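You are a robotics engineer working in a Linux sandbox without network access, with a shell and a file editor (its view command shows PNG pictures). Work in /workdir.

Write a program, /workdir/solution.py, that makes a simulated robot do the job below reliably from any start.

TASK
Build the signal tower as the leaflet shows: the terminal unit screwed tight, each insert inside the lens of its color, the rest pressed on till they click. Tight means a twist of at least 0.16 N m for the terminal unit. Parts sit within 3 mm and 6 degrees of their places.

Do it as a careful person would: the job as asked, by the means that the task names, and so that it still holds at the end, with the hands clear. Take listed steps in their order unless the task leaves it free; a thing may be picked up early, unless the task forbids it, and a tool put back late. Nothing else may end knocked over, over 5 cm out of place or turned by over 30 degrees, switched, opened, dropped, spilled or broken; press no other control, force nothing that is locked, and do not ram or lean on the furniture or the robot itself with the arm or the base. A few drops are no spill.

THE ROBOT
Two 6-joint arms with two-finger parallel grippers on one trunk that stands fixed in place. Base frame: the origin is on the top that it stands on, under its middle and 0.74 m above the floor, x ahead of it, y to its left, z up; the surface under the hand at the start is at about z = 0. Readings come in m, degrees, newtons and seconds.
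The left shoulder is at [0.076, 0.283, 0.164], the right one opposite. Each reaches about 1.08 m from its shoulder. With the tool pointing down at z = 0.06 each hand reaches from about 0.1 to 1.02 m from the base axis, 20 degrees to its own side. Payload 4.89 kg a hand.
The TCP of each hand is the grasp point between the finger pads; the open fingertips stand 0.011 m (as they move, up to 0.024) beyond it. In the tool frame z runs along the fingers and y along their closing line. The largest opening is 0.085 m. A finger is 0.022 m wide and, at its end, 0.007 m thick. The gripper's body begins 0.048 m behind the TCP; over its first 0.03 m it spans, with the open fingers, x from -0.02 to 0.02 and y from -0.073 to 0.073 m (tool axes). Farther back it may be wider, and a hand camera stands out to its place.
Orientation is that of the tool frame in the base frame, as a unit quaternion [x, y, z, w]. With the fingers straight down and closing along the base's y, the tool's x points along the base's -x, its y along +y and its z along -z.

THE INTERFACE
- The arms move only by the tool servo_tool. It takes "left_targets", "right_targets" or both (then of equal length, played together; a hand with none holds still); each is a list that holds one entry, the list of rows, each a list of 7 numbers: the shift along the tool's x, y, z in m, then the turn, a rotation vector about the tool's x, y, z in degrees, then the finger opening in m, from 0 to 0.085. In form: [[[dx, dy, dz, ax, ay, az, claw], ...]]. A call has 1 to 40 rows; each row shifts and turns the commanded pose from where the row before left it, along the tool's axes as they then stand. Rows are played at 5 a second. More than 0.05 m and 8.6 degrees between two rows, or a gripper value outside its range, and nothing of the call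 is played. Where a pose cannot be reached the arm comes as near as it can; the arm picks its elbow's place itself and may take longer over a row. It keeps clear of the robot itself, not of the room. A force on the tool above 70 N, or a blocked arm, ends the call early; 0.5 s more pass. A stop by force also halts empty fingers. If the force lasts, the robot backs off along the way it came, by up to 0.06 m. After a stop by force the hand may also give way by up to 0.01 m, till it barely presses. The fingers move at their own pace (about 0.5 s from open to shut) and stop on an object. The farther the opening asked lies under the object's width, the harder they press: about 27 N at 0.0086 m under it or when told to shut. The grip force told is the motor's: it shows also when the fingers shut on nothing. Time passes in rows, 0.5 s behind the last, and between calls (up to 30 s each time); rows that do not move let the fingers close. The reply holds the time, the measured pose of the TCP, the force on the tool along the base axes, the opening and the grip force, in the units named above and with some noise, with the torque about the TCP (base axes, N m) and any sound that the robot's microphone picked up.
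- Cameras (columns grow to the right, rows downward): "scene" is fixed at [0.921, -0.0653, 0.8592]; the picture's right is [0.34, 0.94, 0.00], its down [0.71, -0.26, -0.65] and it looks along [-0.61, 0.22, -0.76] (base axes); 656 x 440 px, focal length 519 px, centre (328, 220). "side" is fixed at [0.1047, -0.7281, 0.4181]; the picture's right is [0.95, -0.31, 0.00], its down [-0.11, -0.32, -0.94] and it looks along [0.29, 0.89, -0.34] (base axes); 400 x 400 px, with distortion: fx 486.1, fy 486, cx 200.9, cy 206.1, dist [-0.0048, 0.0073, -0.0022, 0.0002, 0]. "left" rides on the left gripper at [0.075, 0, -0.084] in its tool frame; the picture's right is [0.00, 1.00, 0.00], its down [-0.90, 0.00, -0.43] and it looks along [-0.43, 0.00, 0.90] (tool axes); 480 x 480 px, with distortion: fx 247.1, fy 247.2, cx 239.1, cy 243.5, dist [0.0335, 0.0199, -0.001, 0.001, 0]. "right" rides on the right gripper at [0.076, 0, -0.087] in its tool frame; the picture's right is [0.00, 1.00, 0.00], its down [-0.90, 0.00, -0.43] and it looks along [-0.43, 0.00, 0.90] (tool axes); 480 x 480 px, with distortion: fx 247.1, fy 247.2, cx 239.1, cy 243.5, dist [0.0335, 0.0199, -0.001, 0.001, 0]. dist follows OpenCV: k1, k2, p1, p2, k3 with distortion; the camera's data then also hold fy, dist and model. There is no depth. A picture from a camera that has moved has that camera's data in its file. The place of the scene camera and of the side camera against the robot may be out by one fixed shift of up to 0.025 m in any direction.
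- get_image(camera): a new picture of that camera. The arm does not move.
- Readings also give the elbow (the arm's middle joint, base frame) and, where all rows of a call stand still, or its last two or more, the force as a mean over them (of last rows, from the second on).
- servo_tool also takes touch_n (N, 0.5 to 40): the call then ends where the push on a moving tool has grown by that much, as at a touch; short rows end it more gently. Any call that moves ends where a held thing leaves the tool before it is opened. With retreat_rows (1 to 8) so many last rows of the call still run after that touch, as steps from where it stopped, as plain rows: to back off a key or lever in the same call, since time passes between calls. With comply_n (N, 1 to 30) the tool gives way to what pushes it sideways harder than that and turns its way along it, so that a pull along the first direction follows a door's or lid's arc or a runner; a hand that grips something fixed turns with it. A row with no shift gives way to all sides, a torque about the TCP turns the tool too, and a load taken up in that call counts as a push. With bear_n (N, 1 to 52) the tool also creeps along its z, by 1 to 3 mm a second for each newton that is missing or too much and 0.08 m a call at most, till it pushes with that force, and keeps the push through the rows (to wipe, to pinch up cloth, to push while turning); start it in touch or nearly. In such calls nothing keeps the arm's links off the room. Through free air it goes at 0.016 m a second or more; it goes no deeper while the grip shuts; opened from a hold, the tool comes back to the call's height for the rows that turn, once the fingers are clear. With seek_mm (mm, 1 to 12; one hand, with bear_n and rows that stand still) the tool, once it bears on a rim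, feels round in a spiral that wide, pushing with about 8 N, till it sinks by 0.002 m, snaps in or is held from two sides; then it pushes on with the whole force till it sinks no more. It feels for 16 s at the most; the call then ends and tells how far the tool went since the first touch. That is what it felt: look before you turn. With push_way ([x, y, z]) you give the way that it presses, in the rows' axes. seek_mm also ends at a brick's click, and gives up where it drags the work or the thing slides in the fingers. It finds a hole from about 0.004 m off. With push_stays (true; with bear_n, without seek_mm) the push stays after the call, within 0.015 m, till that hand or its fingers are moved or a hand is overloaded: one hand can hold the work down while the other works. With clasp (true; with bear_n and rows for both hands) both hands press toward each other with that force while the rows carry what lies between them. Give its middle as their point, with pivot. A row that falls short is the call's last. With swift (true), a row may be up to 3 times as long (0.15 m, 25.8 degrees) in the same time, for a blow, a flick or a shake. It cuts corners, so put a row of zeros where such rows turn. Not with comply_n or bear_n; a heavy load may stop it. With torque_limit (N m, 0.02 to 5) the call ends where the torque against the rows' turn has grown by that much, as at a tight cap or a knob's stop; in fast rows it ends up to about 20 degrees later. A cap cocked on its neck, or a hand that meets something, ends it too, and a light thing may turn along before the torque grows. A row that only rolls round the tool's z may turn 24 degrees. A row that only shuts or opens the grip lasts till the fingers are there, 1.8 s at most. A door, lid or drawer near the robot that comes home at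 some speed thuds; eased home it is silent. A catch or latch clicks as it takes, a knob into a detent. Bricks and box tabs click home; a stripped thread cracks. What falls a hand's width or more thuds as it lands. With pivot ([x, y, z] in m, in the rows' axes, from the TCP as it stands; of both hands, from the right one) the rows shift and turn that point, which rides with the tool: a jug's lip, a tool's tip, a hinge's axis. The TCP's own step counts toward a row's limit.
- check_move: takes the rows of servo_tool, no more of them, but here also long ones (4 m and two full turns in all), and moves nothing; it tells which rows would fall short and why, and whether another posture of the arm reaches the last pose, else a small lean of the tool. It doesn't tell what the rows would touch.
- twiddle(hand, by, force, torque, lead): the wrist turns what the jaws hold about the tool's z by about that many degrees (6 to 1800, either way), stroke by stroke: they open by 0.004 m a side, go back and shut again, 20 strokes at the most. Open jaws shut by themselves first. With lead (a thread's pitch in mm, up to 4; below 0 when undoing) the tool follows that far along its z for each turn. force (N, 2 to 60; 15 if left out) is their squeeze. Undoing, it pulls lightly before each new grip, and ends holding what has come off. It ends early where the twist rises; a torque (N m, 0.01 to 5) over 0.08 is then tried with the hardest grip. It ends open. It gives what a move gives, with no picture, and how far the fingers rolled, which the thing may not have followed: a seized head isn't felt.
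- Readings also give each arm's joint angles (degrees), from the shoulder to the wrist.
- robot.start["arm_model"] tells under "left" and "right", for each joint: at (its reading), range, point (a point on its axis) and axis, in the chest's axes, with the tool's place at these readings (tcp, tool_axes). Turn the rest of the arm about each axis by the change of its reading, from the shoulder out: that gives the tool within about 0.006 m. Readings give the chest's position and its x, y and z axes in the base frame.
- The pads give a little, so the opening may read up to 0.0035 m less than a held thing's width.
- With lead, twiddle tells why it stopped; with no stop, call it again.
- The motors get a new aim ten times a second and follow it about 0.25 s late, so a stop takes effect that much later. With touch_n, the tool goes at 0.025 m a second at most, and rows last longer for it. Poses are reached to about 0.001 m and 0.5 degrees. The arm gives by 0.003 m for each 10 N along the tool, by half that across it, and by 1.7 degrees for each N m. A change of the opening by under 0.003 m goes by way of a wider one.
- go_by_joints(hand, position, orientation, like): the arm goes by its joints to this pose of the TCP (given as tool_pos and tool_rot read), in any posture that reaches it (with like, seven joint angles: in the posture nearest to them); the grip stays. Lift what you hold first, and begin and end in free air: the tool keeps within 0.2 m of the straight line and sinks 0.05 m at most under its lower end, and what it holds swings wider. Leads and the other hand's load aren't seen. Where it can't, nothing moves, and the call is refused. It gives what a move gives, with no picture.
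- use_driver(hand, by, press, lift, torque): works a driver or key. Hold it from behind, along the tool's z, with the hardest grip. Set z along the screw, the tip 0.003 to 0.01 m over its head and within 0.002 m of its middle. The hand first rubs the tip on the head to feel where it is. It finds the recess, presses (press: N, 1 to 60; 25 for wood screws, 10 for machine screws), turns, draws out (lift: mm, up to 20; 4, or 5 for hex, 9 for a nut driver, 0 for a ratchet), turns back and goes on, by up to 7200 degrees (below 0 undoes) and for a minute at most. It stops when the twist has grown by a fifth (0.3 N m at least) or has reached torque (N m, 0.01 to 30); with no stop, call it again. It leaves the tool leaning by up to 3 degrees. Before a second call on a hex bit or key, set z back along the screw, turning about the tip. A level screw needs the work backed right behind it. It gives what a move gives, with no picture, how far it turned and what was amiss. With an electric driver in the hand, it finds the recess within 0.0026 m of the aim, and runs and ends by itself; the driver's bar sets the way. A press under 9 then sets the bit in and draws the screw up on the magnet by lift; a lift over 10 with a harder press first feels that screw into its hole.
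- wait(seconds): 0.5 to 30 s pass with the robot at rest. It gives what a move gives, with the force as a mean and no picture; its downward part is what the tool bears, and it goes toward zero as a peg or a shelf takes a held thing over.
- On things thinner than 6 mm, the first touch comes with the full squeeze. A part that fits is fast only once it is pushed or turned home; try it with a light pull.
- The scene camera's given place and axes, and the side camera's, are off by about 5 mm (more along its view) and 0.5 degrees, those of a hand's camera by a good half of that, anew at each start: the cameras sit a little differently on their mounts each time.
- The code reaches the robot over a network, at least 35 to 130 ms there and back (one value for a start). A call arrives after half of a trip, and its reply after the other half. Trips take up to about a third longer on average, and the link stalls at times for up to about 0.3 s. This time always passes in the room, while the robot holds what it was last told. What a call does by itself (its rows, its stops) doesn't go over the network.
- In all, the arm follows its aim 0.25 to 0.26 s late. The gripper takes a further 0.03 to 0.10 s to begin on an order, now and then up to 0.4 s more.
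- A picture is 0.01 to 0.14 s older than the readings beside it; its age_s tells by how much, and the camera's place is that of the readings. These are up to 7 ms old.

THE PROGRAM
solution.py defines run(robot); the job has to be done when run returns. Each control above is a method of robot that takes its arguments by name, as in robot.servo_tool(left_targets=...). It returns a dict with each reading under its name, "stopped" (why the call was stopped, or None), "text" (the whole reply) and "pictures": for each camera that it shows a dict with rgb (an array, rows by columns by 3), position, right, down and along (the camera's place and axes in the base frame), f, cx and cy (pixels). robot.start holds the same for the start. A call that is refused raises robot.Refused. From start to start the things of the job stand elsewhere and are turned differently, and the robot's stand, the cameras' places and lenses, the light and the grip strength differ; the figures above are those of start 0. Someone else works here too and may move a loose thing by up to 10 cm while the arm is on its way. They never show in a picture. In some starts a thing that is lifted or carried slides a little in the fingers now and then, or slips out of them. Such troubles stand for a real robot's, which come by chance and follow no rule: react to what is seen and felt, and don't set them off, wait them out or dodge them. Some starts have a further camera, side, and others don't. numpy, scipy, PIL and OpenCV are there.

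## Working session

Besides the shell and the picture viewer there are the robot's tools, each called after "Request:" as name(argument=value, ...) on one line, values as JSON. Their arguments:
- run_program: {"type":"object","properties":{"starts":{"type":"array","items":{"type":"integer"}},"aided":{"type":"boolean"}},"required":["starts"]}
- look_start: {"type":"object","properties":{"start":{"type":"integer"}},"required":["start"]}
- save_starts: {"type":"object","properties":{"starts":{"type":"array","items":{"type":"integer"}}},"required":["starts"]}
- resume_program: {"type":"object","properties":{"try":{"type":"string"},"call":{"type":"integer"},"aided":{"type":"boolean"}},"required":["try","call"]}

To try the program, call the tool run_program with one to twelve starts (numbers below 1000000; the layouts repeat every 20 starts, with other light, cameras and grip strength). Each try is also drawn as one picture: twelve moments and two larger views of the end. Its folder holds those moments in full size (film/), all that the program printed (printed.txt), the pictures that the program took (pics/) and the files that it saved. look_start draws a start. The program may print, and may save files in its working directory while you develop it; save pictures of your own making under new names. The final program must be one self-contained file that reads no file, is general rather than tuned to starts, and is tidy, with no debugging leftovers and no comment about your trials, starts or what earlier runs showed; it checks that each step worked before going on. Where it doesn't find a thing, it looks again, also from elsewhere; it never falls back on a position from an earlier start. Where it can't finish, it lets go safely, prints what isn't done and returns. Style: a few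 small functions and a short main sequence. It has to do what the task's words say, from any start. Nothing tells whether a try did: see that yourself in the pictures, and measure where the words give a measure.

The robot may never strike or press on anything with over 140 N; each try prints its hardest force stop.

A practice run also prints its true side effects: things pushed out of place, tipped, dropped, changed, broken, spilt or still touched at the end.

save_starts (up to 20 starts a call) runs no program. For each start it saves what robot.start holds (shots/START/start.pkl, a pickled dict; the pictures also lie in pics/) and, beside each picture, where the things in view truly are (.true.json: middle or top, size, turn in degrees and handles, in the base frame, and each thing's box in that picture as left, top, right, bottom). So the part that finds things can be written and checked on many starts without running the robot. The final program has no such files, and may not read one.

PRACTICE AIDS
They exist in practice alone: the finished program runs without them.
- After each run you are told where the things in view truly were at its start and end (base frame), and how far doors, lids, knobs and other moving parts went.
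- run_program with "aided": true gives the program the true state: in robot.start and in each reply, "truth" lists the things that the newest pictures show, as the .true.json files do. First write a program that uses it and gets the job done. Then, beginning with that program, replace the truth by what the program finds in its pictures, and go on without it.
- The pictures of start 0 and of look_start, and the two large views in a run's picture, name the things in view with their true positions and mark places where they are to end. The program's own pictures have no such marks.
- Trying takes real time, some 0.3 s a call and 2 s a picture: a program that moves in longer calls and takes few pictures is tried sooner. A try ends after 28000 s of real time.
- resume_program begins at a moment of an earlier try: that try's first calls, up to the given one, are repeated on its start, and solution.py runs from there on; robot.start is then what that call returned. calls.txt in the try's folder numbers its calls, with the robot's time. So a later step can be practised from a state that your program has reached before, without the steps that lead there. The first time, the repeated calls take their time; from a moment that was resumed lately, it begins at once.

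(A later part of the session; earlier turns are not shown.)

View /workdir/tmp/a.png

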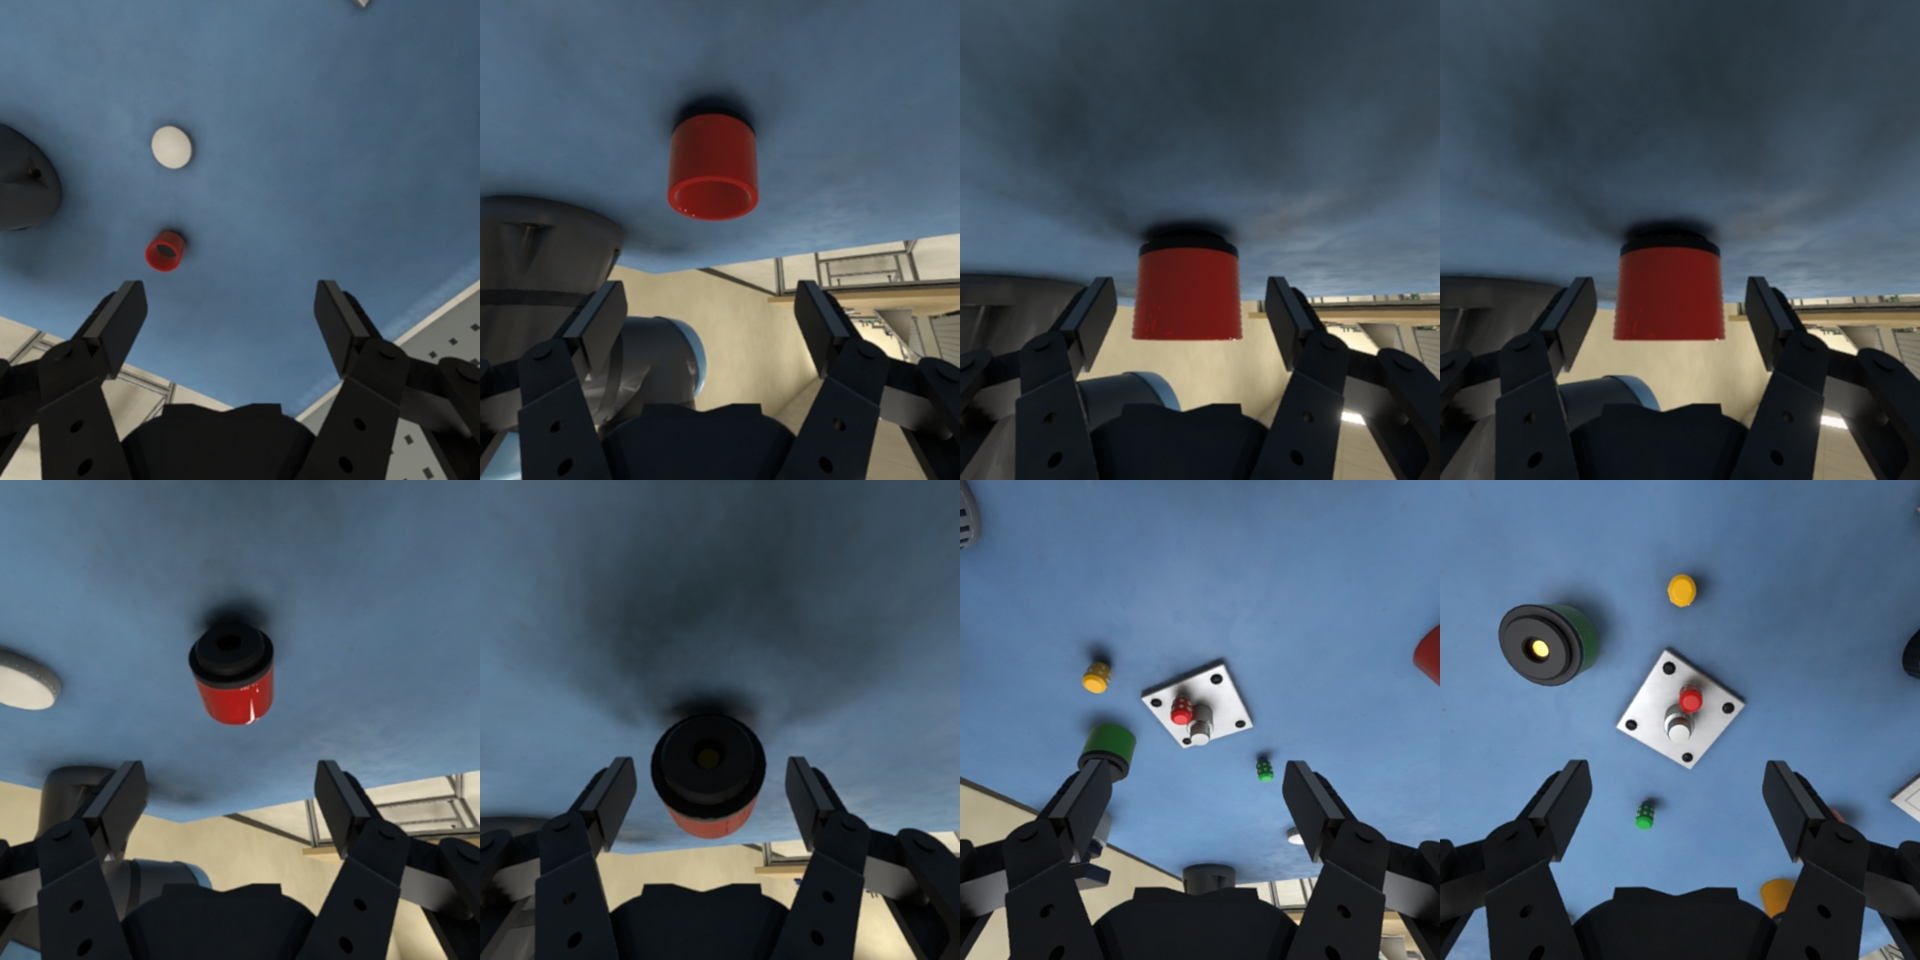

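```bash
cd /workdir && cat src/c_body.py src/d_bench.py src/e_arms.py
```

```text
# ---------------------------------------------------------------- the robot's body

SHOULDERS = {'left': np.array([0.06, 0.42, 0.164]), 'right': np.array([0.06, -0.42, 0.164])}
UPPER_ARM, FOREARM, WRIST_SIDE, WRIST_LINK, HAND = 0.425, 0.392, 0.134, 0.1, 0.242
DOWN = np.diag([-1.0, 1.0, -1.0])
UP = np.array([0.0, 0.0, 1.0])


def rod(start, end, radius, count):
    """Balls (x, y, z, radius) from one point to another."""
    centres = np.linspace(start, end, count, axis=-2)
    return np.concatenate([centres, np.full(centres.shape[:-1] + (1,), radius)], -1)


TRUNK = np.r_[rod([0, 0, 0.01], [0, 0, 0.09], 0.054, 4), rod([-0.02, 0, 0.13], [-0.07, 0, 0.73], 0.035, 18)]
FEET = {hand: rod(shoulder * [1, 1, 0], shoulder, 0.08, 4) for hand, shoulder in SHOULDERS.items()}


def fingertip(opening):
    """How far the fingertips stand beyond the TCP."""
    return np.interp(opening, [0.02, 0.055, 0.07, 0.085], [0.024, 0.0205, 0.017, 0.011])


def hand_balls(opening):
    """Balls in the tool's frame that fill the pads (the first 20), the knuckles, the palm and the camera."""
    tip, y = fingertip(opening), opening / 2
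    pads = [rod([x, s * (y + 0.003), tip - 0.005], [x, s * (y + 0.007), tip - 0.04], 0.0058, 5)
            for x in (-0.0055, 0.0055) for s in (-1, 1)]
    knuckles = [rod([0, s * (y + 0.011), tip - 0.055], [0, s * 0.046, -0.08], 0.021, 3) for s in (-1, 1)]
    return np.concatenate(pads + knuckles + [rod([0, 0, -0.085], [0, 0, -0.2], 0.04, 5),
                                             rod([-0.033, 0, -0.1], [0.081, 0, -0.1], 0.027, 3)])


def heading(hand, wrist):
    """The direction in degrees of the plane in which the arm bends."""
    x, y = (wrist - SHOULDERS[hand])[..., :2].T
    side = np.sign(SHOULDERS[hand][1])
    return np.degrees(np.arctan2(y, x) + side * np.arcsin(np.minimum(1, WRIST_SIDE / np.hypot(x, y))))


def body(hand, poses, balls):
    """The balls of the hand and the arm at each of these TCP poses, and whether the joints reach it."""
    shoulder, axes = SHOULDERS[hand], frame(poses) @ DOWN
    wrist = poses[:, :3] - HAND * axes[:, :, 2]
    angle, side = heading(hand, wrist), np.sign(shoulder[1])
    across = np.c_[-sin(angle), cos(angle), 0 * angle]
    link = np.cross(axes[:, :, 2], across)
    bend = np.linalg.norm(link, axis=1)
    link /= bend[:, None] + 1e-9
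    inward = -side * WRIST_SIDE * across
    end = wrist - WRIST_LINK * link - inward
    span = np.linalg.norm(end - shoulder, axis=1, keepdims=True)
    along, aim = (span ** 2 + UPPER_ARM ** 2 - FOREARM ** 2) / (2 * span), (end - shoulder) / span
    elbow = shoulder + along * aim + np.sqrt(np.maximum(0, UPPER_ARM ** 2 - along ** 2)) * np.cross(aim, across)
    reached = ((0.168 < span[:, 0]) & (span[:, 0] < 0.81) & (bend > 0.4) & (abs(angle) < 168)
               & (np.hypot(*(wrist - shoulder)[:, :2].T) > 0.17) & ((axes[:, :, 0] * link).sum(1) < cos(14)))
    tool = np.dstack([poses[:, None, :3] + balls[:, :3] @ axes.transpose(0, 2, 1), np.tile(balls[:, 3], (len(poses), 1))])
    links = [rod(end + inward, wrist, 0.062, 3), rod(end, end + inward, 0.08, 3), rod(elbow, end, 0.07, 7),
             rod(shoulder + inward, elbow + inward, 0.075, 6)]
    return np.concatenate([tool] + links, 1), reached


def distance(balls, blocks):
    """From each ball to the nearest block. A block stands on the bench: (x, y, yaw, half x, half y, rounding, top)."""
    x, y, z, radius = np.moveaxis(balls, -1, 0)
    least = np.inf
    for at_x, at_y, yaw, half_x, half_y, rounding, top in blocks:
        u = np.maximum(0, abs((x - at_x) * cos(yaw) + (y - at_y) * sin(yaw)) - half_x)
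        v = np.maximum(0, abs((y - at_y) * cos(yaw) - (x - at_x) * sin(yaw)) - half_y)
        least = np.minimum(least, np.maximum(0, np.sqrt(u * u + v * v) - rounding) ** 2 + np.maximum(0, z - top) ** 2)
    return np.sqrt(least) - radius


def clearance(hand, poses, balls, blocks):
    """The least distance of hand and arm from the blocks at each pose, and of all but the pads from the bench."""
    balls, reached = body(hand, poses, balls)
    gaps = np.minimum(distance(balls, blocks).min(1), (balls[:, 20:, 2] - balls[:, 20:, 3]).min(1) + 0.01)
    return np.where(reached, gaps, -1)


def sweep(hand, start, goal, per_row=1):
    """Poses from one pose to another that go round the arm's foot, spaced for the rows of a move."""
    ends = np.array([start, goal], float)
    facing = heading(hand, ends[:, :3] - HAND * (frame(ends) @ DOWN)[:, :, 2])
    x, y = (ends[:, :2] - SHOULDERS[hand][:2]).T
    polar = np.c_[np.degrees(np.arctan2(y, x)), np.hypot(x, y), ends[:, 2], facing + wrap(ends[:, 3] - facing), ends[:, 4]]
    change = polar[1] - polar[0]
    length = np.linalg.norm([np.radians(change[0]) * polar[:, 1].max(), change[1], change[2]])
    rows = int(max(length / 0.04, np.hypot(change[3], change[4]) / 8)) + 1
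    bearing, distance, *rest = np.linspace(*polar, rows * per_row + 1)[1:].T
    return np.column_stack([SHOULDERS[hand][:2] + np.c_[distance * cos(bearing), distance * sin(bearing)], *rest])


# ---------------------------------------------------------------- what is where

POST_TOP, SPIGOT = 0.030, 0.007


class Trouble(Exception):
    """A step did not work out."""


class Bench:
    """What is known of the things and of the mat that they lie on."""

    def __init__(self):
        self.parts, self.built = kit(), []
        self.leaflet, self.plate, self.stand = self.fixtures = fixtures()
        self.mat = None

    def known(self, but=()):
        return [thing for thing in (*self.fixtures, *self.parts) if thing.pose is not None and thing not in but]

    def loose(self):
        return [part for part in self.parts if part not in self.built]

    def missing(self):
        return [part for part in self.loose() if part.pose is None]

    def seat(self, part):
        """The pose of a part in the finished tower."""
        below = self.parts[:self.parts.index(part)]
        return part.resting(*self.plate.pose[:2], 0, 0, POST_TOP + sum(lower.rise for lower in below))

    def support(self, x, y):
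        """The height of the surface at this spot."""
        if self.plate.pose is not None and np.hypot(*([x, y] - self.plate.pose[:2])) < 0.02:
            return POST_TOP + sum(part.rise for part in self.built) + SPIGOT
        for flat in self.known(but=[self.leaflet, *self.parts]):
            _, half_x, half_y, top = flat.steps[0]
            if (abs(([x, y, 0] - flat.pose[:3]) @ frame(flat.pose))[:2] < [half_x, half_y]).all():
                return top
        return 0.0

    def blocks(self, but=()):
        """The things and the back wall as obstacles; till the leaflet is found, it may stand anywhere ahead."""
        if self.leaflet.pose is None:
            return [(1, 0, 0, 0.65, 1, 0, self.leaflet.height)]
        return [(self.mat[1][0] + 1, 0, 0, 1, 2, 0, 2)] + [block for thing in self.known(but) for block in thing.blocks()]

    def measure_mat(self, views):
        patches, _ = ndimage.label(ndimage.binary_opening(filled(views, 0) < 0.5, iterations=2))
        cells = GRID[patches == np.bincount(patches[patches > 0]).argmax()][:, :2]
        self.mat = cells.min(0) + 0.005, cells.max(0) - 0.005

    def best_guess(self, wanted, spot, views):
        """Which of the wanted things explains a lump best, and at which pose."""
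        views = [view for view in views if view.sample(view.usable, np.array([[[*spot, 0.02]]])) > 0] or views
        near = sorted(views, key=lambda view: np.linalg.norm(view.place - [*spot, 0]))[:5]
        guesses = [(thing, thing.resting(*spot, *posture, self.support(*spot))) for thing in wanted for posture in thing.postures]
        guesses.sort(key=lambda guess: -score(*guess, near))
        guesses = guesses[:4] + [guess for guess in guesses[4:] if not guess[1][3:].any() and score(*guess, near) > 0]
        fitted = [(thing, fit(thing, pose, near, thing.freedom(pose))) for thing, pose in guesses]
        return max(fitted, key=lambda guess: score(*guess, views, sharp=1.0))

    def find(self, wanted, views, least=0.01):
        """Gives a pose to each of the wanted things that the views show; tells whether all are found."""
        wanted, tower = list(wanted), [] if self.plate.pose is None else [self.plate.pose[:2]]
        while wanted:
            rest = [view.without(self.known(but=wanted), self.mat) for view in views]
            guesses = [self.best_guess(wanted, spot, rest) for spot in lumps(filled(rest, 0.012) > 0.6, least) + tower]
            before = len(wanted)
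            for thing, pose in sorted(guesses, key=lambda guess: -score(*guess, rest)):
                taken = [block for part in self.known(but=[*self.fixtures, *wanted]) for block in part.blocks()]
                free = distance(np.r_[pose[:2], pose[2] + 0.006, 0.006], taken) > 0
                if thing in wanted and free and quality(thing, pose, rest) > 0.35:
                    thing.pose = pose
                    wanted.remove(thing)
            if len(wanted) == before:
                break
        return not wanted

    def confirm(self, part, views):
        """The exact pose of a part if the views show it where it was, else None."""
        rest = [view.without(self.known(but=[part]), self.mat) for view in views]
        pose = fit_finely(part, part.pose, rest, part.freedom(part.pose))
        return pose if quality(part, pose, rest) > 0.25 and np.linalg.norm((pose - part.pose)[:3]) < 0.008 else None

    def update(self, views):
        """Forgets the loose parts that are gone from where they were, and seeks the missing ones."""
        for part in self.known(but=[*self.fixtures, *self.built]):
            plain = any(view.without(self.known(but=[part]), self.mat).shows(part, part.pose) for view in views)
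            if plain and self.confirm(part, views) is None:
                part.pose = None
        return self.find(self.missing(), views)


# ---------------------------------------------------------------- moving

OPEN, HOVER = 0.085, 0.075
OTHER = {'left': 'right', 'right': 'left'}
PARKED = (-0.251, 0.638, 0.38, 145, 0)


def raised(pose, by):
    return pose + [0, 0, by, 0, 0]


def level(pose, z):
    return raised(pose, z - pose[2])


def mirrored(hand, x, y, z, yaw, lean):
    """A pose of the left hand, or its mirror image for the right one."""
    side = np.sign(SHOULDERS[hand][1])
    return np.array([x, side * y, z, side * yaw, lean])


def lean_toward(pose, yaw):
    """The lean of a thing as seen in the upright plane of this yaw."""
    axis = frame(pose)[:, 2]
    return np.degrees(np.arctan2(-axis[0] * cos(yaw) - axis[1] * sin(yaw), axis[2]))


class Arms:
    """The two arms: one works while the other is parked behind."""

    def __init__(self, robot, bench):
        self.robot, self.bench, self.reply = robot, bench, robot.start
        self.hand, self.opening, self.sounds = 'left', OPEN, ''
        self.mounts = {hand: np.zeros(6) for hand in OTHER}
        self.held = self.offset = self.angle = None  # the held part, its middle in the tool's frame, its lean in there

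    def reading(self, name, hand=None):
        return self.reply[f'{hand or self.hand}_{name}']

    def pose(self, hand=None):
        axes = Rotation.from_quat(self.reading('tool_rot', hand)).as_matrix() @ DOWN
        turns = np.arctan2([-axes[0, 1], axes[2, 0]], [axes[1, 1], axes[2, 2]])
        return np.r_[self.reading('tool_pos', hand), np.degrees(turns)]

    def balls(self, hand):
        return body(hand, self.pose(hand)[None], hand_balls(self.reading('width', hand)))[0][0]

    def blocks(self, hand, but=()):
        """Everything that this hand has to keep clear of, once it is the working one."""
        other = OTHER[hand]
        idle = self.balls(other) if hand == self.hand else body(other, mirrored(other, *PARKED)[None], hand_balls(OPEN))[0][0]
        own = np.r_[TRUNK[::2], FEET[other][-1:], idle[29::2]]
        return self.bench.blocks(but=[self.held, *but]) + [(x, y, 0, 0, 0, radius, z + radius) for x, y, z, radius in own]

    def look(self):
        view = View(self.robot.get_image(camera=self.hand)['pictures'][self.hand], self.mounts[self.hand])
        view.hide_balls(np.concatenate([TRUNK, *FEET.values(), *map(self.balls, OTHER)]))
        return view

    def note(self, reply):
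        """Takes in the reply to a move and returns why that was stopped, if it was."""
        stopped = reply['stopped'] or ''
        self.sounds += reply.get('heard') or ''
        self.reply = self.robot.wait(seconds=0.5) if 'left the tool' in stopped else reply
        if self.held and self.reading('width') < self.held.radius:
            part, part.pose, self.held = self.held, None, None
            raise Trouble(f'the {part.name} slipped out of the fingers')
        return stopped

    def clicked(self):
        """Whether a catch was heard to take, and not to come undone since."""
        return self.sounds.rfind('snap') > self.sounds.rfind('pop')

    def rows(self, poses):
        """The rows that lead from the measured pose through these poses."""
        places = np.r_[[self.reading('tool_pos')], np.array(poses)[:, :3]]
        turns = Rotation.concatenate([Rotation.from_quat(self.reading('tool_rot')), Rotation.from_matrix(frame(np.array(poses)) @ DOWN)])
        shifts = turns[:-1].inv().apply(np.diff(places, axis=0))
        return np.c_[shifts, (turns[:-1].inv() * turns[1:]).as_rotvec(degrees=True), np.full(len(poses), self.opening)].tolist()

    def play(self, rows, **options):
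        return self.note(self.robot.servo_tool(**{self.hand + '_targets': [rows]}, **options))

    def follow(self, poses):
        for first in range(0, len(poses), 40):
            stopped = self.play(self.rows(poses[first:first + 40]))
            if stopped:
                raise Trouble(f'the {self.hand} arm was stopped: {stopped}')
        if np.linalg.norm((self.pose() - poses[-1])[:3]) > 0.015:
            raise Trouble(f'the {self.hand} arm fell short')

    def straight(self, goal, step):
        change = goal - self.pose()
        change[3] = wrap(change[3])
        count = int(max(np.linalg.norm(change[:3]) / step, np.hypot(*change[3:]) / 6)) + 1
        return np.linspace(goal - change, goal, count + 1)[1:]

    def go(self, goal, step=0.025):
        self.follow(self.straight(goal, step))

    def line_up(self, goal):
        """Comes down on a pose slowly, which is more exact."""
        self.go(raised(goal, 0.008))
        self.go(goal, step=0.0015)
        self.go(goal)

    def rise(self):
        """Lifts the hand clear of what it was at."""
        pose = self.pose()
        self.go(raised(pose, np.clip(0.34 - pose[2], 0, HOVER)))

    def feel(self, goal, force, step=0.002):
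        """Goes slowly toward a pose and tells whether it met something with this force on the way."""
        return bool(self.play(self.rows(self.straight(goal, step))[:40], touch_n=force))

    def seek(self, force):
        """Feels round for the place under the held part, presses it in, and tells whether it went in."""
        down = -UP @ frame(self.pose()) @ DOWN
        return 'it sank' in self.play([[0] * 6 + [self.opening]] * 2, bear_n=force, seek_mm=4, push_way=down.tolist())

    def grip(self, opening):
        self.opening = opening
        self.play([[0] * 6 + [opening]])

    def load(self):
        """The balls of the hand with what it holds."""
        if not self.held:
            return hand_balls(max(self.opening, self.reading('width')))
        return np.r_[hand_balls(2 * self.held.radius), [[*self.offset, np.hypot(self.held.radius, self.held.height / 2)]]]

    def ways(self, goal):
        """Lists of corners that may lead to a goal: first plain ones, then ones with a detour."""
        start = self.pose()
        direct = np.r_[[start], sweep(self.hand, start, goal, 10)]
        heights = np.arange(max(start[2], goal[2]), 0.52, 0.04)
        climbs = [level(direct[int(share * len(direct))], start[2]) for share in (0, 0.4, 0.7)]
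        yield [[start, goal]] + [[start, at, level(at, z), level(goal, z), goal] for at in climbs for z in heights]
        draw = np.random.default_rng(0).uniform
        detours = draw([0.1, -0.5, 0.12, -180, 0], [0.5, 0.5, 0.48, 180, 0], (150, 5))
        yield [[start, level(start, max(at[2], start[2])), at, level(goal, max(at[2], goal[2])), goal] for at in detours]

    def path(self, corners, per_row=1):
        legs = [sweep(self.hand, a, b, per_row) for a, b in zip(corners, corners[1:]) if abs(a - b).max() > 1e-4]
        return np.concatenate([np.r_[leg, leg[-1:]] for leg in legs] or [corners[-1:]])

    def travel(self, goal, then=()):
        """Goes to a pose by a short, clear way, if from there the arm also reaches the further poses."""
        balls, blocks = self.load(), self.blocks(self.hand)
        for ways in self.ways(goal):
            costs = []
            for corners in ways:
                poses = self.path(corners, 2)
                gaps = clearance(self.hand, poses, balls, blocks)
                height = poses[:, 2].sum() * (10 if self.held else 1)
                costs.append(len(poses) + height + 100 * (ramp(gaps, 0.025, 0) ** 2).sum() if gaps.min() > 0.001 else np.inf)
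            for k in np.argsort(costs)[:min(3, np.isfinite(costs).sum())]:
                poses = self.path(ways[k])
                samples = poses[::-1][::len(poses) // 30 + 1][::-1]
                verdict = self.robot.check_move(**{self.hand + '_targets': [self.rows([*samples, *then])]})['text']
                if 'no clear posture' in verdict:
                    return False
                if 'fall short' not in verdict:
                    self.follow(poses)
                    return True
        return False

    def use(self, hand):
        """Parks the other arm and makes this one the working one."""
        self.opening = OPEN
        if hand != self.hand and not self.travel(mirrored(self.hand, *PARKED)):
            raise Trouble(f'the {self.hand} arm finds no way out of the way')
        self.hand = hand

    def take(self, part):
        """Notes how a part sits in the hand."""
        tool = self.pose()
        self.held, self.offset = part, (part.pose - tool)[:3] @ frame(tool) @ DOWN * [1, 0, 1]
        self.angle = wrap(lean_toward(part.pose, tool[3]) - tool[4])

    def carrying_to(self, pose):
        """The TCP's pose at which the held part has this pose."""
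        tool = pose - [0, 0, 0, 0, self.angle]
        return tool - [*(frame(tool) @ DOWN @ self.offset), 0, 0]

    def release(self, pose):
        """Lets go of the held part, which has been brought to this pose."""
        part, part.pose, self.held = self.held, pose, None
        self.grip(part.gape)
```

```bash
cd /workdir && cat src/f_task.py
```

```text
# ---------------------------------------------------------------- looking round

HOME = (0.36, 0.3, 0.4, 0, 0)
SURVEY = [(0.36, 0.3, 0.42, 0, 12), (0.34, -0.02, 0.42, 0, 12), (0.25, -0.22, 0.38, -90, 0), (0.25, 0.05, 0.38, -90, 0)]
RING = np.array([(-150, 0, 0.24), (-90, 20, 0.25), (-30, 0, 0.22), (30, 25, 0.26), (90, 0, 0.22), (150, 15, 0.25)])
CAMERA, SIGHT = np.array([0.075, 0, -0.084]), np.array([-0.43, 0, 0.9])


def looking_at(spot, yaw, lean, distance):
    pose = np.array([0, 0, 0, yaw, lean])
    return pose + [*(spot - frame(pose) @ DOWN @ (CAMERA + distance * SIGHT)), 0, 0]


def look_from(arms, poses):
    """The views from those of these poses that the working arm can get to."""
    arms.opening = OPEN
    clear = clearance(arms.hand, np.array(poses), arms.load(), arms.blocks(arms.hand)) > 0.01
    return [arms.look() for pose in itertools.compress(poses, clear) if arms.travel(pose)]


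def look_round(arms, spot, sights):
    """Views of a spot from several sides; sights: (yaw against the arm's heading, lean, distance)."""
    facing = heading(arms.hand, spot)
    return look_from(arms, [looking_at(spot, facing + yaw, lean, distance) for yaw, lean, distance in sights])


def survey(arms):
    return look_from(arms, [mirrored(arms.hand, *pose) for pose in SURVEY])


def screw_sightings(plate, view):
    """The screws of the base plate that a view shows: their places on the plate and their pixels."""
    screw = Thing('screw', turned((0, 5.4, DARK), (1.4, 4.5, DARK)))
    pose = fit(plate, plate.pose, [view], plate.freedom(plate.pose))
    for place in SCREWS / 1000:
        guess = level(pose, 0) + [*(frame(pose) @ place), 0, 0]
        seen = fit_finely(screw, guess, [view], np.multiply(SLIDE, 0.5))
        if view.shows(screw, seen) and quality(screw, seen, [view]) > 0.2 and abs(seen - guess).max() < 0.005:
            yield view, place, view.project(seen[:3])


def calibrate(arms, views):
    """Finds how the working hand's camera sits on its mount, and with it the very middle of the base plate."""
    plate = arms.bench.plate
    for sights in (RING, RING + [30, 0, 0.02]):
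        views = views + look_round(arms, level(plate.pose, 0.02)[:3], sights)
        sightings = [sighting for view in views if view.shows(plate, plate.pose) for sighting in screw_sightings(plate, view)]
        if len(sightings) >= 12:
            break
    else:
        raise Trouble('the screws of the base plate are not seen well enough')

    def misses(x):
        for view in views:
            view.remount(x[:6])
        axes = frame(np.array([0, 0, 0, x[8], 0]))
        return np.r_[np.ravel([view.project(axes @ place + [*x[6:8], 0]) - pixel for view, place, pixel in sightings]), 30 * x[:6]]

    best = optimize.least_squares(misses, np.r_[np.zeros(6), plate.pose[[0, 1, 3]]], loss='soft_l1', f_scale=0.3, x_scale='jac')
    misses(best.x)
    arms.mounts[arms.hand], plate.pose[[0, 1, 3]] = best.x[:6], best.x[6:]
    return views


def explore(arms):
    """Finds everything on the bench, and calibrates both hand cameras."""
    bench, views = arms.bench, {hand: [] for hand in OTHER}
    for arms.hand in OTHER:
        arms.go(level(arms.pose(), HOME[2]))
        if not arms.travel(mirrored(arms.hand, *HOME)):
            raise Trouble(f'the {arms.hand} arm finds no way back from where it starts')
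    for hand in OTHER:
        arms.use(hand)
        views[hand] = survey(arms)
        seen = views['left'] + views['right']
        bench.measure_mat(seen)
        if bench.find([bench.leaflet], seen, 0.14) and bench.find([bench.plate], seen, 0.07):
            break
    else:
        raise Trouble('the base plate and the leaflet are not both in sight')
    for hand in (arms.hand, OTHER[arms.hand]):
        arms.use(hand)
        views[hand] = calibrate(arms, views[hand] or survey(arms))
    bench.find([bench.stand], views['left'] + views['right'], 0.035)
    bench.find(bench.parts, views['left'] + views['right'])


def search(arms):
    """Looks for the missing parts: first round the hand, then all over the bench with either hand."""
    bench, views, spot = arms.bench, [], level(arms.pose(), 0)[:3]
    for stage in range(4):
        if stage == 2:
            arms.use(OTHER[arms.hand])
        views += survey(arms) if stage in (1, 2) else look_round(arms, spot, [(-100, 0, 0.42), (0, 0, 0.42), (100, 0, 0.42)])
        if views and bench.update(views):
            return
    raise Trouble('not found: ' + ', '.join(part.name for part in bench.missing()))


# ---------------------------------------------------------------- taking and setting down

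STEEP, STEEPER = 50, 62  # how far a hand may lean on the bench and on the tower


def grasp_pose(part, yaw, lean):
    """The TCP's pose at which the pads take a part deeply, yet keep off its foot and off the bench."""
    pose = np.array([0, 0, 0, yaw, lean], float)
    axis, fingers = frame(part.pose)[:, 2], -frame(pose)[:, 2]
    across = fingers - (fingers @ axis) * axis
    depth = part.height / 2 - part.low - 0.011 * np.linalg.norm(across)
    tips = part.pose[:3] + np.sign(fingers @ axis - 1e-3) * depth * axis + 0.007 * across
    floor = part.pose[2] - part.resting(*part.pose[[0, 1, 3, 4]], 0)[2]
    tips[2] = max(tips[2], floor + 0.003 + 0.011 * abs(sin(lean)))
    return pose + [*(tips - fingertip(2 * part.radius) * fingers), 0, 0]


def column_gaps(hand, poses, part, blocks):
    """The clearance of the way straight down to each of these poses, with the fingers open for a part."""
    column = np.concatenate([raised(poses, by) for by in np.linspace(0, HOVER, 4)])
    return clearance(hand, column, hand_balls(part.gape), blocks).reshape(4, -1).min(0)


def grasps(arms, part, extra=()):
    """The clear grasps of a part as (cost, hand, pose), the best first."""
    if abs(sin(part.pose[4])) < 0.1:
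        attitudes = itertools.product(range(0, 360, 15), range(-45, 46, 15))
    else:
        attitudes = itertools.product((part.pose[3], part.pose[3] + 180), np.arange(-60, 46, 7.5))
    poses = np.array([grasp_pose(part, yaw, lean) for yaw, lean in attitudes])
    angles = np.array([abs(wrap(lean_toward(part.pose, pose[3]) - pose[4])) for pose in poses])
    regrasps = np.digitize(angles, [STEEPER - 1, 90 + STEEP - 1])
    found = []
    for hand in OTHER:
        gaps = column_gaps(hand, poses, part, arms.blocks(hand, [part]) + list(extra))
        twist = abs(wrap(poses[:, 3] - heading(hand, part.pose[:3])))
        costs = 3 * ramp(gaps, 0.025, 0) ** 2 + (angles + abs(poses[:, 4])) / 30 + 5 * regrasps + twist / 300 + 0.6 * (hand != arms.hand)
        found += [(cost, hand, pose) for cost, gap, pose in zip(costs, gaps, poses) if gap > 0.003]
    return sorted(found, key=lambda grasp: grasp[0])


def hover_over(arms, part):
    """Brings an open hand over a part and returns the grasp that it is lined up for."""
    options = grasps(arms, part)
    for hand in dict.fromkeys(hand for _, hand, _ in options):
        arms.use(hand)
        for pose in [pose for _, taker, pose in options if taker == hand][:30]:
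            if arms.travel(raised(pose, HOVER), then=[pose]):
                return pose
    raise Trouble(f'no hand gets at the {part.name}')


def pick(arms, part):
    """Takes a part and lifts it; it is looked at from above, and again between the open fingers."""
    bench, grasp, was = arms.bench, hover_over(arms, part), part.pose
    view = arms.look()
    part.pose = seen = bench.confirm(part, [view])
    bench.update([view])
    if seen is None or part.pose is not seen:
        raise Trouble(f'the {part.name} is not where it was')
    grasp = grasp_pose(part, grasp[3] + (part.pose - was)[3], grasp[4])
    arms.grip(part.gape)
    arms.go(raised(grasp, 0.06 - part.low))
    if arms.feel(grasp, 5, step=0.005) and arms.pose()[2] > grasp[2] + 0.003:
        raise Trouble(f'the fingers met something beside the {part.name}')
    arms.go(grasp)
    if bench.confirm(part, [arms.look()]) is None:
        raise Trouble(f'the {part.name} is not between the fingers')
    arms.grip(0.0)
    if abs(arms.reading('width') - 2 * part.radius) > 0.005:
        arms.grip(part.gape)
        raise Trouble(f'the fingers missed the {part.name}')
    arms.take(part)
    arms.rise()


def carry(arms, targets):
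    """Carries the held part over the best of these poses and returns that one."""
    poses = np.array([arms.carrying_to(target) for target in targets])
    gaps = column_gaps(arms.hand, raised(poses, 0.008), arms.held, arms.blocks(arms.hand))
    turn = abs(wrap(poses[:, 3] - heading(arms.hand, poses[:, :3])) - wrap(arms.pose()[3] - heading(arms.hand, arms.pose()[:3])))
    costs = 3 * ramp(gaps, 0.04, 0) ** 2 + turn / 200 + np.linalg.norm((poses - arms.pose())[:, :2], axis=1)
    for k in [k for k in np.argsort(costs) if gaps[k] > 0.003][:30]:
        if arms.travel(raised(poses[k], HOVER), then=[poses[k]]):
            return targets[k]
    raise Trouble(f'no way is clear for the {arms.held.name}')


def set_down(arms):
    """Sets the held part on a free spot that is easy to get at, as near to upright as the hand can lean."""
    part, bench = arms.held, arms.bench
    lean = 90 * np.sign(arms.angle) * np.ceil((abs(arms.angle) - STEEP) / 90)
    spots = GRID[50:175:6, 125:325:6].reshape(-1, 3)
    room = distance(np.c_[spots, 0 * spots[:, 0]], arms.blocks(arms.hand) + [(*bench.plate.pose[:2], 0, 0, 0, 0.09, 0.25)])
    spots = spots[np.argsort(np.linalg.norm(spots - arms.pose()[:3], axis=1) / 6 - np.minimum(room, 0.1))[:12]]
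    target = carry(arms, [part.resting(x, y, yaw, lean, 0) for x, y, _ in spots for yaw in range(0, 360, 30)])
    arms.go(raised(arms.carrying_to(target), 0.025))
    arms.feel(raised(arms.carrying_to(target), -0.008), 3)
    arms.release(target)
    arms.rise()


def let_go(arms):
    """Leaves the working hand empty and lifted."""
    arms.rise()
    if arms.held:
        set_down(arms)


def in_the_way(arms, part):
    """A loose part that keeps the hand from this one or from the tower, or that the tower is going to hide."""
    seat = arms.bench.seat(part)
    tower = [(*seat[:2], 0, 0, 0, 0.027, seat[2] + part.height / 2)]
    for other in arms.bench.loose()[1:]:
        at_part = np.linalg.norm((other.pose - part.pose)[:2]) < 0.1 and not grasps(arms, part)
        at_tower = np.linalg.norm((other.pose - seat)[:2]) < 0.05 + other.radius
        options = len(grasps(arms, other))
        if options and (at_part or at_tower or len(grasps(arms, other, tower)) < min(8, options / 2)):
            return other
    return None


# ---------------------------------------------------------------- building

def went_in(arms, pose):
    return arms.clicked() or arms.pose()[2] < pose[2] + 0.003


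def put_on(arms, part):
    """Fetches a part, brings it down on the tower and presses it into its place."""
    pick(arms, part)
    for _ in range(3):
        if abs(arms.angle) > STEEPER:
            set_down(arms)
            pick(arms, part)
    seat = arms.bench.seat(part)
    pose = arms.carrying_to(carry(arms, [seat + [0, 0, 0, yaw, 0] for yaw in range(0, 360, 15)]))
    arms.line_up(raised(pose, 0.03))
    arms.sounds = ''
    arms.feel(raised(pose, -0.006), part.push)
    if not (went_in(arms, pose) or arms.seek(part.push) or went_in(arms, pose)):
        raise Trouble(f'the {part.name} does not go into its place')
    arms.release(seat)


def screw_tight(arms, part):
    """Turns the terminal unit down its thread till it is tight."""
    part.pose = raised(part.pose, 0.006)
    grasp = grasp_pose(part, arms.pose()[3], 0)
    arms.go(grasp)
    for _ in range(5):
        if 'torque asked' in arms.note(arms.robot.twiddle(hand=arms.hand, by=540, force=15, torque=0.25, lead=2.0)):
            arms.grip(part.gape)
            arms.go(grasp)
            return
    raise Trouble(f'the {part.name} does not get tight')


def check_home(arms, part):
    """Presses on the top of a part with shut fingers, and checks its height and that its catch has clicked."""
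    seat = arms.bench.seat(part)
    top = np.array([*seat[:2], seat[2] + part.height / 2 + fingertip(0), arms.pose()[3], 0])
    arms.go(level(arms.pose(), top[2] + 0.03))
    arms.opening = 0.0
    arms.line_up(raised(top, 0.018))
    arms.feel(raised(top, -0.012), part.push)
    over = arms.pose()[2] - top[2]
    arms.rise()
    if abs(over) > 0.002 or (part.clicks and not arms.clicked()):
        part.pose = raised(seat, over) if over > -0.002 else None
        raise Trouble(f'the {part.name} is not home')


def build(arms, part):
    """Does one step of the leaflet, and tries again after a new look if it goes wrong."""
    bench = arms.bench
    for attempt in range(10):
        try:
            if attempt:
                let_go(arms)
            if bench.missing():
                search(arms)
            other = in_the_way(arms, part)
            if other:
                pick(arms, other)
                set_down(arms)
                continue
            put_on(arms, part)
            if not bench.built:
                screw_tight(arms, part)
            check_home(arms, part)
            part.pose = bench.seat(part)
            bench.built.append(part)
            return
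        except (Trouble, arms.robot.Refused) as trouble:
            print(f'{trouble}; trying again')
    raise Trouble(f'the {part.name} could not be fitted')


def withdraw(arms):
    """Sets down what the hand still holds and takes it away from the work."""
    for _ in range(3):
        try:
            let_go(arms)
            arms.opening = OPEN
            arms.travel(mirrored(arms.hand, *HOME))
            return
        except (Trouble, arms.robot.Refused) as trouble:
            print(trouble)


def run(robot):
    bench = Bench()
    arms = Arms(robot, bench)
    try:
        explore(arms)
        for part in bench.parts:
            build(arms, part)
        print('The signal tower is built.')
    except (Trouble, robot.Refused) as trouble:
        print(f'Stopped: {trouble}. Not fitted: {", ".join(part.name for part in bench.loose())}.')
    withdraw(arms)
```

```bash
cd /workdir && cat dev/build.sh dev/hook.py dev/logs.py dev/mod.py tmp/t2.py dev/exp4.py dev/tower.py; ls runs | tail -30
```

```text
#!/bin/bash
cd /workdir; if [ "$1" = final ]; then cat src/*.py > solution.py; else cat src/*.py dev/hook.py $1 > solution.py; fi; python3 -c "import ast;ast.parse(open('solution.py').read())"; wc -l solution.py


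# ======== development hook ========
import pickle as _pickle, time as _time, traceback as _tb, os as _os, builtins as _bi
_LOG = []; _STATE = dict(truth=None, t=0.0); _KEY = []; _DETAIL = []
_NAME = {'insert': 'led insert', 'lens': 'lens module', 'unit': 'terminal unit', 'buzzer': 'buzzer', 'cap': 'top cap', 'leaflet': 'leaflet', 'stand': 'lamp stand'}
def _say(*a, key=False):
    line = f"[{len(_LOG):3d} t={_STATE['t']:.0f}] " + ' '.join(map(str, a)); _DETAIL.append(line)
    if key: _KEY.append(line[:170])
def print(*a): _say('>>>', *a, key=True)
def _err(thing, pose=None):
    pose = thing.pose if pose is None else pose
    if pose is None: return 'None'
    ts = [t for t in _STATE['truth'] or [] if t['name'] == _NAME.get(thing.name.split()[-1])]
    txt = f"{np.round(pose[:3]*1000,1).tolist()}" + (f" yaw {pose[3]:.0f} lean {pose[4]:.1f}" if abs(pose[4]) > 0.5 else '')
    if not ts: return txt
    t = min(ts, key=lambda t: np.linalg.norm(t['centre'] - pose[:3]))
    return txt + f" err {np.round((pose[:3]-t['centre'])*1000,1).tolist()}" + (f" true tilt {t['tilt']}" if t['tilt'] else '')
class _Spy:
    def __init__(s, robot): s._r, s.start, s.Refused = robot, robot.start, robot.Refused
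    def __getattr__(s, name):
        def call(**kw):
            r = getattr(s._r, name)(**kw)
            _LOG.append((name, kw, r))
            if r.get('truth'): _STATE['truth'] = r['truth']
            if r.get('t') is not None: _STATE['t'] = r['t']
            extra = [l for l in r['text'].split('\n') if name not in ('get_image', 'check_move') and not l.startswith(('t:', 'left_', 'right_', 'chest', 'left joints', 'right joints', 'truth', 'head pan'))]
            extra = [e.replace('the force on the tool changed by as much as was asked', 'TOUCH').split('; the commanded')[0] for e in extra]
            if name == 'check_move' and 'every row' not in r['text']: _say('CHECK', r['text'][:230])
            h = kw.get('hand') or ('left' if 'left_targets' in kw else 'right')
            if extra or (name == 'servo_tool' and len(kw) > 1):
                _say(name, {k: v for k, v in kw.items() if 'targets' not in k and k != 'push_way'}, np.round(np.array(r[h+'_tool_pos'])*1000, 1).tolist(), 'F', r[h+'_ft_force'], 'w', r[h+'_width'], [e[:150] for e in extra])
                if r.get('heard') not in (None, 'snap'): _say('heard', r['heard'], key=True)
            _track(name, kw, r, h)
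            return r
        return call
_TR = dict(rel=None, loose={})
def _track(name, kw, r, h):
    arms = _STATE.get('arms')
    if not arms or not r.get('truth') or name in ('get_image', 'check_move'): return
    if arms.held:
        h = arms.hand; p = np.array(r[h+'_tool_pos']); R = Rotation.from_quat(r[h+'_tool_rot']).as_matrix()
        ts = [t for t in r['truth'] if t['name'] == _NAME[arms.held.name.split()[-1]]]
        if not ts: _say('    TRACK held part not in truth'); return
        t = min(ts, key=lambda t: np.linalg.norm(t['centre'] - p))
        rel = np.r_[(t['centre'] - p) @ R * 1000, t['tilt'] - abs(np.degrees(np.arccos(np.clip(-R[2, 2], -1, 1))))]
        if _TR['rel'] is None: _TR['rel'] = rel
        if abs(rel - _TR['rel'])[:3].max() > 1.8 or abs(rel - _TR['rel'])[3] > 2.5:
            _say('    TRACK slide', arms.held.name, np.round(_TR['rel'], 1), '->', np.round(rel, 1), 'tcp', np.round(p*1000), kw.get('touch_n', '')); _TR['rel'] = rel
    else: _TR['rel'] = None
_init = Arms.__init__
def _init2(s, *a): _init(s, *a); _STATE['arms'] = s
Arms.__init__ = _init2
def _wrap(owner, name, after):
    f = owner[name] if isinstance(owner, dict) else getattr(owner, name)
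    def g(*a, **k):
        before = after(a, None, True)
        r = f(*a, **k); after(a, (r, before), False); return r
    owner.__setitem__(name, g) if isinstance(owner, dict) else setattr(owner, name, g)
def _find(a, r, pre):
    if pre: return list(a[1]), _time.process_time()
    for t in r[1][0]: _say('  find', t.name, _err(t))
def _cal(a, r, pre):
    if not pre: m = a[0].mounts[a[0].hand]; _say('CAL', a[0].hand, len(r[0]), np.round(m[:3]*1000, 1), np.round(np.degrees(m[3:]), 2), np.round(a[0].bench.plate.pose*[1000, 1000, 1000, 1, 1], 2))
def _fine(a, r, pre):
    if not pre and isinstance(a[0], Part):
        import sys; who = sys._getframe(3).f_code.co_name
        q, moved = quality(a[0], r[0], a[2]), r[0] - a[1]
        if who == 'pick' or q < 0.4 or np.linalg.norm(moved[:3]) > 0.005:
            _say('  fine', who, a[0].name, _err(a[0], r[0]), 'moved', np.round(moved*[1000, 1000, 1000, 1, 1], 1).tolist(), 'q %.2f' % q)
def _step(tag, key):
    def f(a, r, pre):
        if pre: _say(tag, *[x.name for x in a[1:] if isinstance(x, Thing)], a[0].held.name if a[0].held else '', a[0].hand, key=key)
        elif tag in ('hover',) : _say(' ', tag, '->', a[0].hand, np.round(r[0], 4))
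    return f
_wrap(Bench, 'find', _find); _wrap(globals(), 'calibrate', _cal); _wrap(globals(), 'fit_finely', _fine)
for _n, _t, _k in (('build', '=== BUILD', False), ('search', 'SEARCH', True), ('set_down', 'SETDOWN', True), ('hover_over', 'hover', False), ('check_home', 'top', False)):
    if _n in globals(): _wrap(globals(), _n, _step(_t, _k))
_run = run
def run(robot):
    np.set_printoptions(suppress=True, linewidth=200)
    try: (globals().get('_experiment') or _run)(_Spy(robot))
    except Exception: _bi.print(_tb.format_exc()); raise
    finally:
        _say('cpu', round(_time.process_time(), 1), key=True)
        _bi.print('\n'.join(_KEY)); open('detail.txt', 'w').write('\n'.join(_DETAIL) + '\n')
        if not _os.environ.get('NOLOG'): _pickle.dump(dict(start=robot.start, log=_LOG), open('log.pkl', 'wb'))
import pickle, glob, numpy as np
def load(run, s):
    d=pickle.load(open(f'/workdir/runs/{run:03d}_start{s}/log.pkl','rb'))
    last=d['start']; out=[]
    for k,(name,kw,r) in enumerate(d['log']):
        if 'left_tool_pos' in r and r['left_tool_pos'] is not None: last=r
        if name=='get_image': out.append(dict(k=k+1,hand=kw['camera'],pic=r['pictures'][kw['camera']],read=last,truth=r.get('truth')))
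    return d,out
import re
def mounts(run,s):
    M={}
    for l in open(f'/workdir/runs/{run:03d}_start{s}/detail.txt'):
        m=re.search(r'CAL (\w+) \d+ \[(.*?)\] \[(.*?)\]',l)
        if m: M[m[1]]=np.r_[np.array(m[2].split(),float)/1000,np.radians(np.array(m[3].split(),float))]
    return M
def steps(run,s):
    """call number -> name of the part being built"""
    out=[]
    for l in open(f'/workdir/runs/{run:03d}_start{s}/detail.txt'):
        m=re.match(r'\[\s*(\d+) t=\d+\] hover (.*) (left|right)$',l.strip())
        if m: out.append((int(m[1]),m[2]))
    return out
import glob
exec(''.join(open(f).read() for f in sorted(glob.glob('/workdir/src/*.py'))), globals())
PAL=np.array([[0,0,0],[40,40,40],[170,170,170],[110,110,110],[255,255,255],[255,0,0],[255,170,0],[0,200,0],[255,0,255]],float)
def classimg(v):
    e=(v.evidence.astype(float)+100)/200
    im=(1-e[...,ANY,None])*np.array([60,110,200.])+sum(e[...,k,None]*PAL[k] for k in (DARK,LIGHT,RED,AMBER,GREEN))+e[...,WHITE,None]*85
    im[~v.usable]*=0.5
    return np.clip(im,0,255).astype(np.uint8)
def overlay(v,things,img=None,scale=1,col=(255,255,0)):
    im=cv2.resize((v.rgb if img is None else img),None,fx=scale,fy=scale,interpolation=cv2.INTER_CUBIC)
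    for t,p in things:
        if p is None: continue
        px=(v.project(t.corners@frame(p).T+p[:3])+0.5)*scale-0.5
        for q in px:
            cv2.polylines(im,[cv2.convexHull(np.round(q*16).astype(np.int32))],True,col,1,cv2.LINE_AA,4)
    return im
def sheet(ims,cols,out):
    H=max(i.shape[0] for i in ims); W=max(i.shape[1] for i in ims)
    ims=[cv2.copyMakeBorder(i,0,H-i.shape[0],0,W-i.shape[1],0) for i in ims]
    while len(ims)%cols: ims.append(np.zeros_like(ims[0]))
    cv2.imwrite(out,np.vstack([np.hstack(ims[k:k+cols]) for k in range(0,len(ims),cols)])[:,:,::-1])
def pose_of(r,h):
    R=Rotation.from_quat(r[h+'_tool_rot']).as_matrix()@DOWN
    yaw=np.degrees(np.arctan2(-R[0,1],R[1,1])); lean=np.degrees(np.arctan2(R[2,0],R[2,2]))
    return np.r_[r[h+'_tool_pos'],yaw,lean]
def view_of(e,mount=np.zeros(6)):
    v=View(e['pic'],mount)
    v.hide_balls(np.concatenate([TRUNK,*FEET.values()]+[body(h,pose_of(e['read'],h)[None],hand_balls(e['read'][h+'_width']))[0][0] for h in SHOULDERS]))
    return v
import sys; sys.path.insert(0,'dev')
from mod import *; from data import *
import time
NAME={'insert':'led insert','lens':'lens module','unit':'terminal unit','buzzer':'buzzer','cap':'top cap','leaflet':'leaflet','stand':'lamp stand'}
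for s in map(int,sys.argv[1:]):
    log,T=survey(s); vs=[view_of(e) for e in log]; b=Bench(); t0=time.time()
    b.measure_mat(vs[:5]); b.find([b.leaflet],vs[:5],0.14); t1=time.time(); b.find([b.plate],vs[:5],0.07); b.find([b.stand],vs[:5],0.035); t2=time.time(); b.find(b.parts,vs); t3=time.time()
    print(s,'edges',np.round(b.mat,3).tolist(),'time %.1f %.1f %.1f'%(t1-t0,t2-t1,t3-t2), 'plate',np.round(b.plate.pose,3))
    out=[]
    for th in (*b.fixtures,*b.parts):
        n=NAME.get(th.name.split()[-1])
        if th.pose is None: out.append(th.name+' MISSING'); continue
        if n is None: continue
        t=min((t for t in T if t['name']==n),key=lambda t:np.linalg.norm(t['centre']-th.pose[:3]))
        e=np.round((th.pose[:3]-t['centre'])*1000).astype(int).tolist()
        out.append(f"{th.name[:3]}{th.name.split()[-1][:1]} {e} q{quality(th,th.pose,vs):.2f}"+(f" yaw {th.pose[3]-90-t['yaw']:.0f}" if th in b.fixtures else '')+(f" LEAN {th.pose[3:].round()}" if th.pose[4] else ''))
    print('   ','; '.join(out))
_withdraw = withdraw
def withdraw(arms):
    bench = arms.bench
    if bench.loose(): return _withdraw(arms)
    cap = bench.parts[-1]; seat = bench.seat(cap); axis = seat[:2]
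    def say(tag):
        r = arms.reply
        ts = sorted((t for t in r['truth'] if np.hypot(*(t['centre'][:2] - axis)) < 0.02 and 'insert' not in t['name']), key=lambda t: t['centre'][2])
        print(tag, np.round((arms.pose() - [*axis, 0, 0, 0])*[1000,1000,1000,1,1], 1), ' '.join('(%d,%d,%d|%d)' % (*np.round((np.array(t['centre'])-[*axis,0])*1000), t['tilt']) for t in ts[1:]), arms.reading('ft_force'), (r['stopped'] or '')[:40])
    yaw = arms.pose()[3]
    top = np.array([*seat[:2], seat[2] + cap.height / 2 + fingertip(0), yaw, 0])
    for name, opts in (('bear20 comply1', dict(bear_n=20, comply_n=1)), ('bear30 comply1', dict(bear_n=30, comply_n=1)), ('bear30', dict(bear_n=30)), ('touch30', None)):
        arms.grip(OPEN); g = grasp_pose(cap, yaw, 0); arms.go(raised(g, 0.05)); arms.go(g); arms.grip(0.0)
        arms.go(g + [0.004, 0.005, 0.001, 0, 0], 0.002); arms.grip(OPEN); arms.rise(); say('tilted')
        arms.opening = 0.0
        arms.line_up(raised(top, 0.018))
        for k in range(2):
            if opts:
                arms.feel(raised(top, -0.012), 5)
                arms.play([[0]*7]*15, **opts)
            else: arms.feel(raised(top, -0.015), 30)
            say(name); arms.go(raised(top, 0.005), 0.002)
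        arms.rise()
    _withdraw(arms)
import sys; sys.path.insert(0,'/workdir/dev')
from logs import *
def stack(r,axis):
    ts=[t for t in r.get('truth') or [] if np.hypot(*(np.array(t['centre'][:2])-axis))<0.02 and 'insert' not in t['name'] and t['centre'][2]<0.26]
    return sorted(ts,key=lambda t:t['centre'][2])
def axis_of(d):
    for name,kw,r in d['log'][::-1]:
        for t in r.get('truth') or []:
            if t['name']=='terminal unit': return np.round(np.array(t['centre'][:2])*100)/100
def fmt(ts,axis): return ' '.join('(%d,%d,%d|%d)'%(*np.round((np.array(t['centre'])-[*axis,0])*1000),t['tilt']) for t in ts)
if __name__=='__main__':
    run=int(sys.argv[1])
    if sys.argv[2]=='end':
        for f in sorted(glob.glob(f'/workdir/runs/{run:03d}_start*')):
            s=int(f.split('start')[-1]); d,P=load(run,s); a=axis_of(d)
            print(s,fmt(stack(d['log'][-1][2],a),a))
    else:
        d,P=load(run,int(sys.argv[2])); a=axis_of(d); last=None
        for k,(name,kw,r) in enumerate(d['log']):
            if name=='check_move': continue
            f=fmt(stack(r,a),a)
            if f!=last and f: print(k+1,name[:5],{x:y for x,y in kw.items() if 'targ' not in x and x!='push_way'},f,r.get('heard') or '')
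            last=f
014_start0
014_start3
015_start0
015_start1
015_start2
015_start3
015_start4
015_start5
015_start6
015_start7
015_start8
015_start9
016_start1
017_start2
018_start0
018_start20
019_start0
019_start10
019_start11
019_start12
019_start13
019_start14
019_start15
019_start16
019_start17
019_start18
019_start19
019_start5
020_start17
020_start18
```

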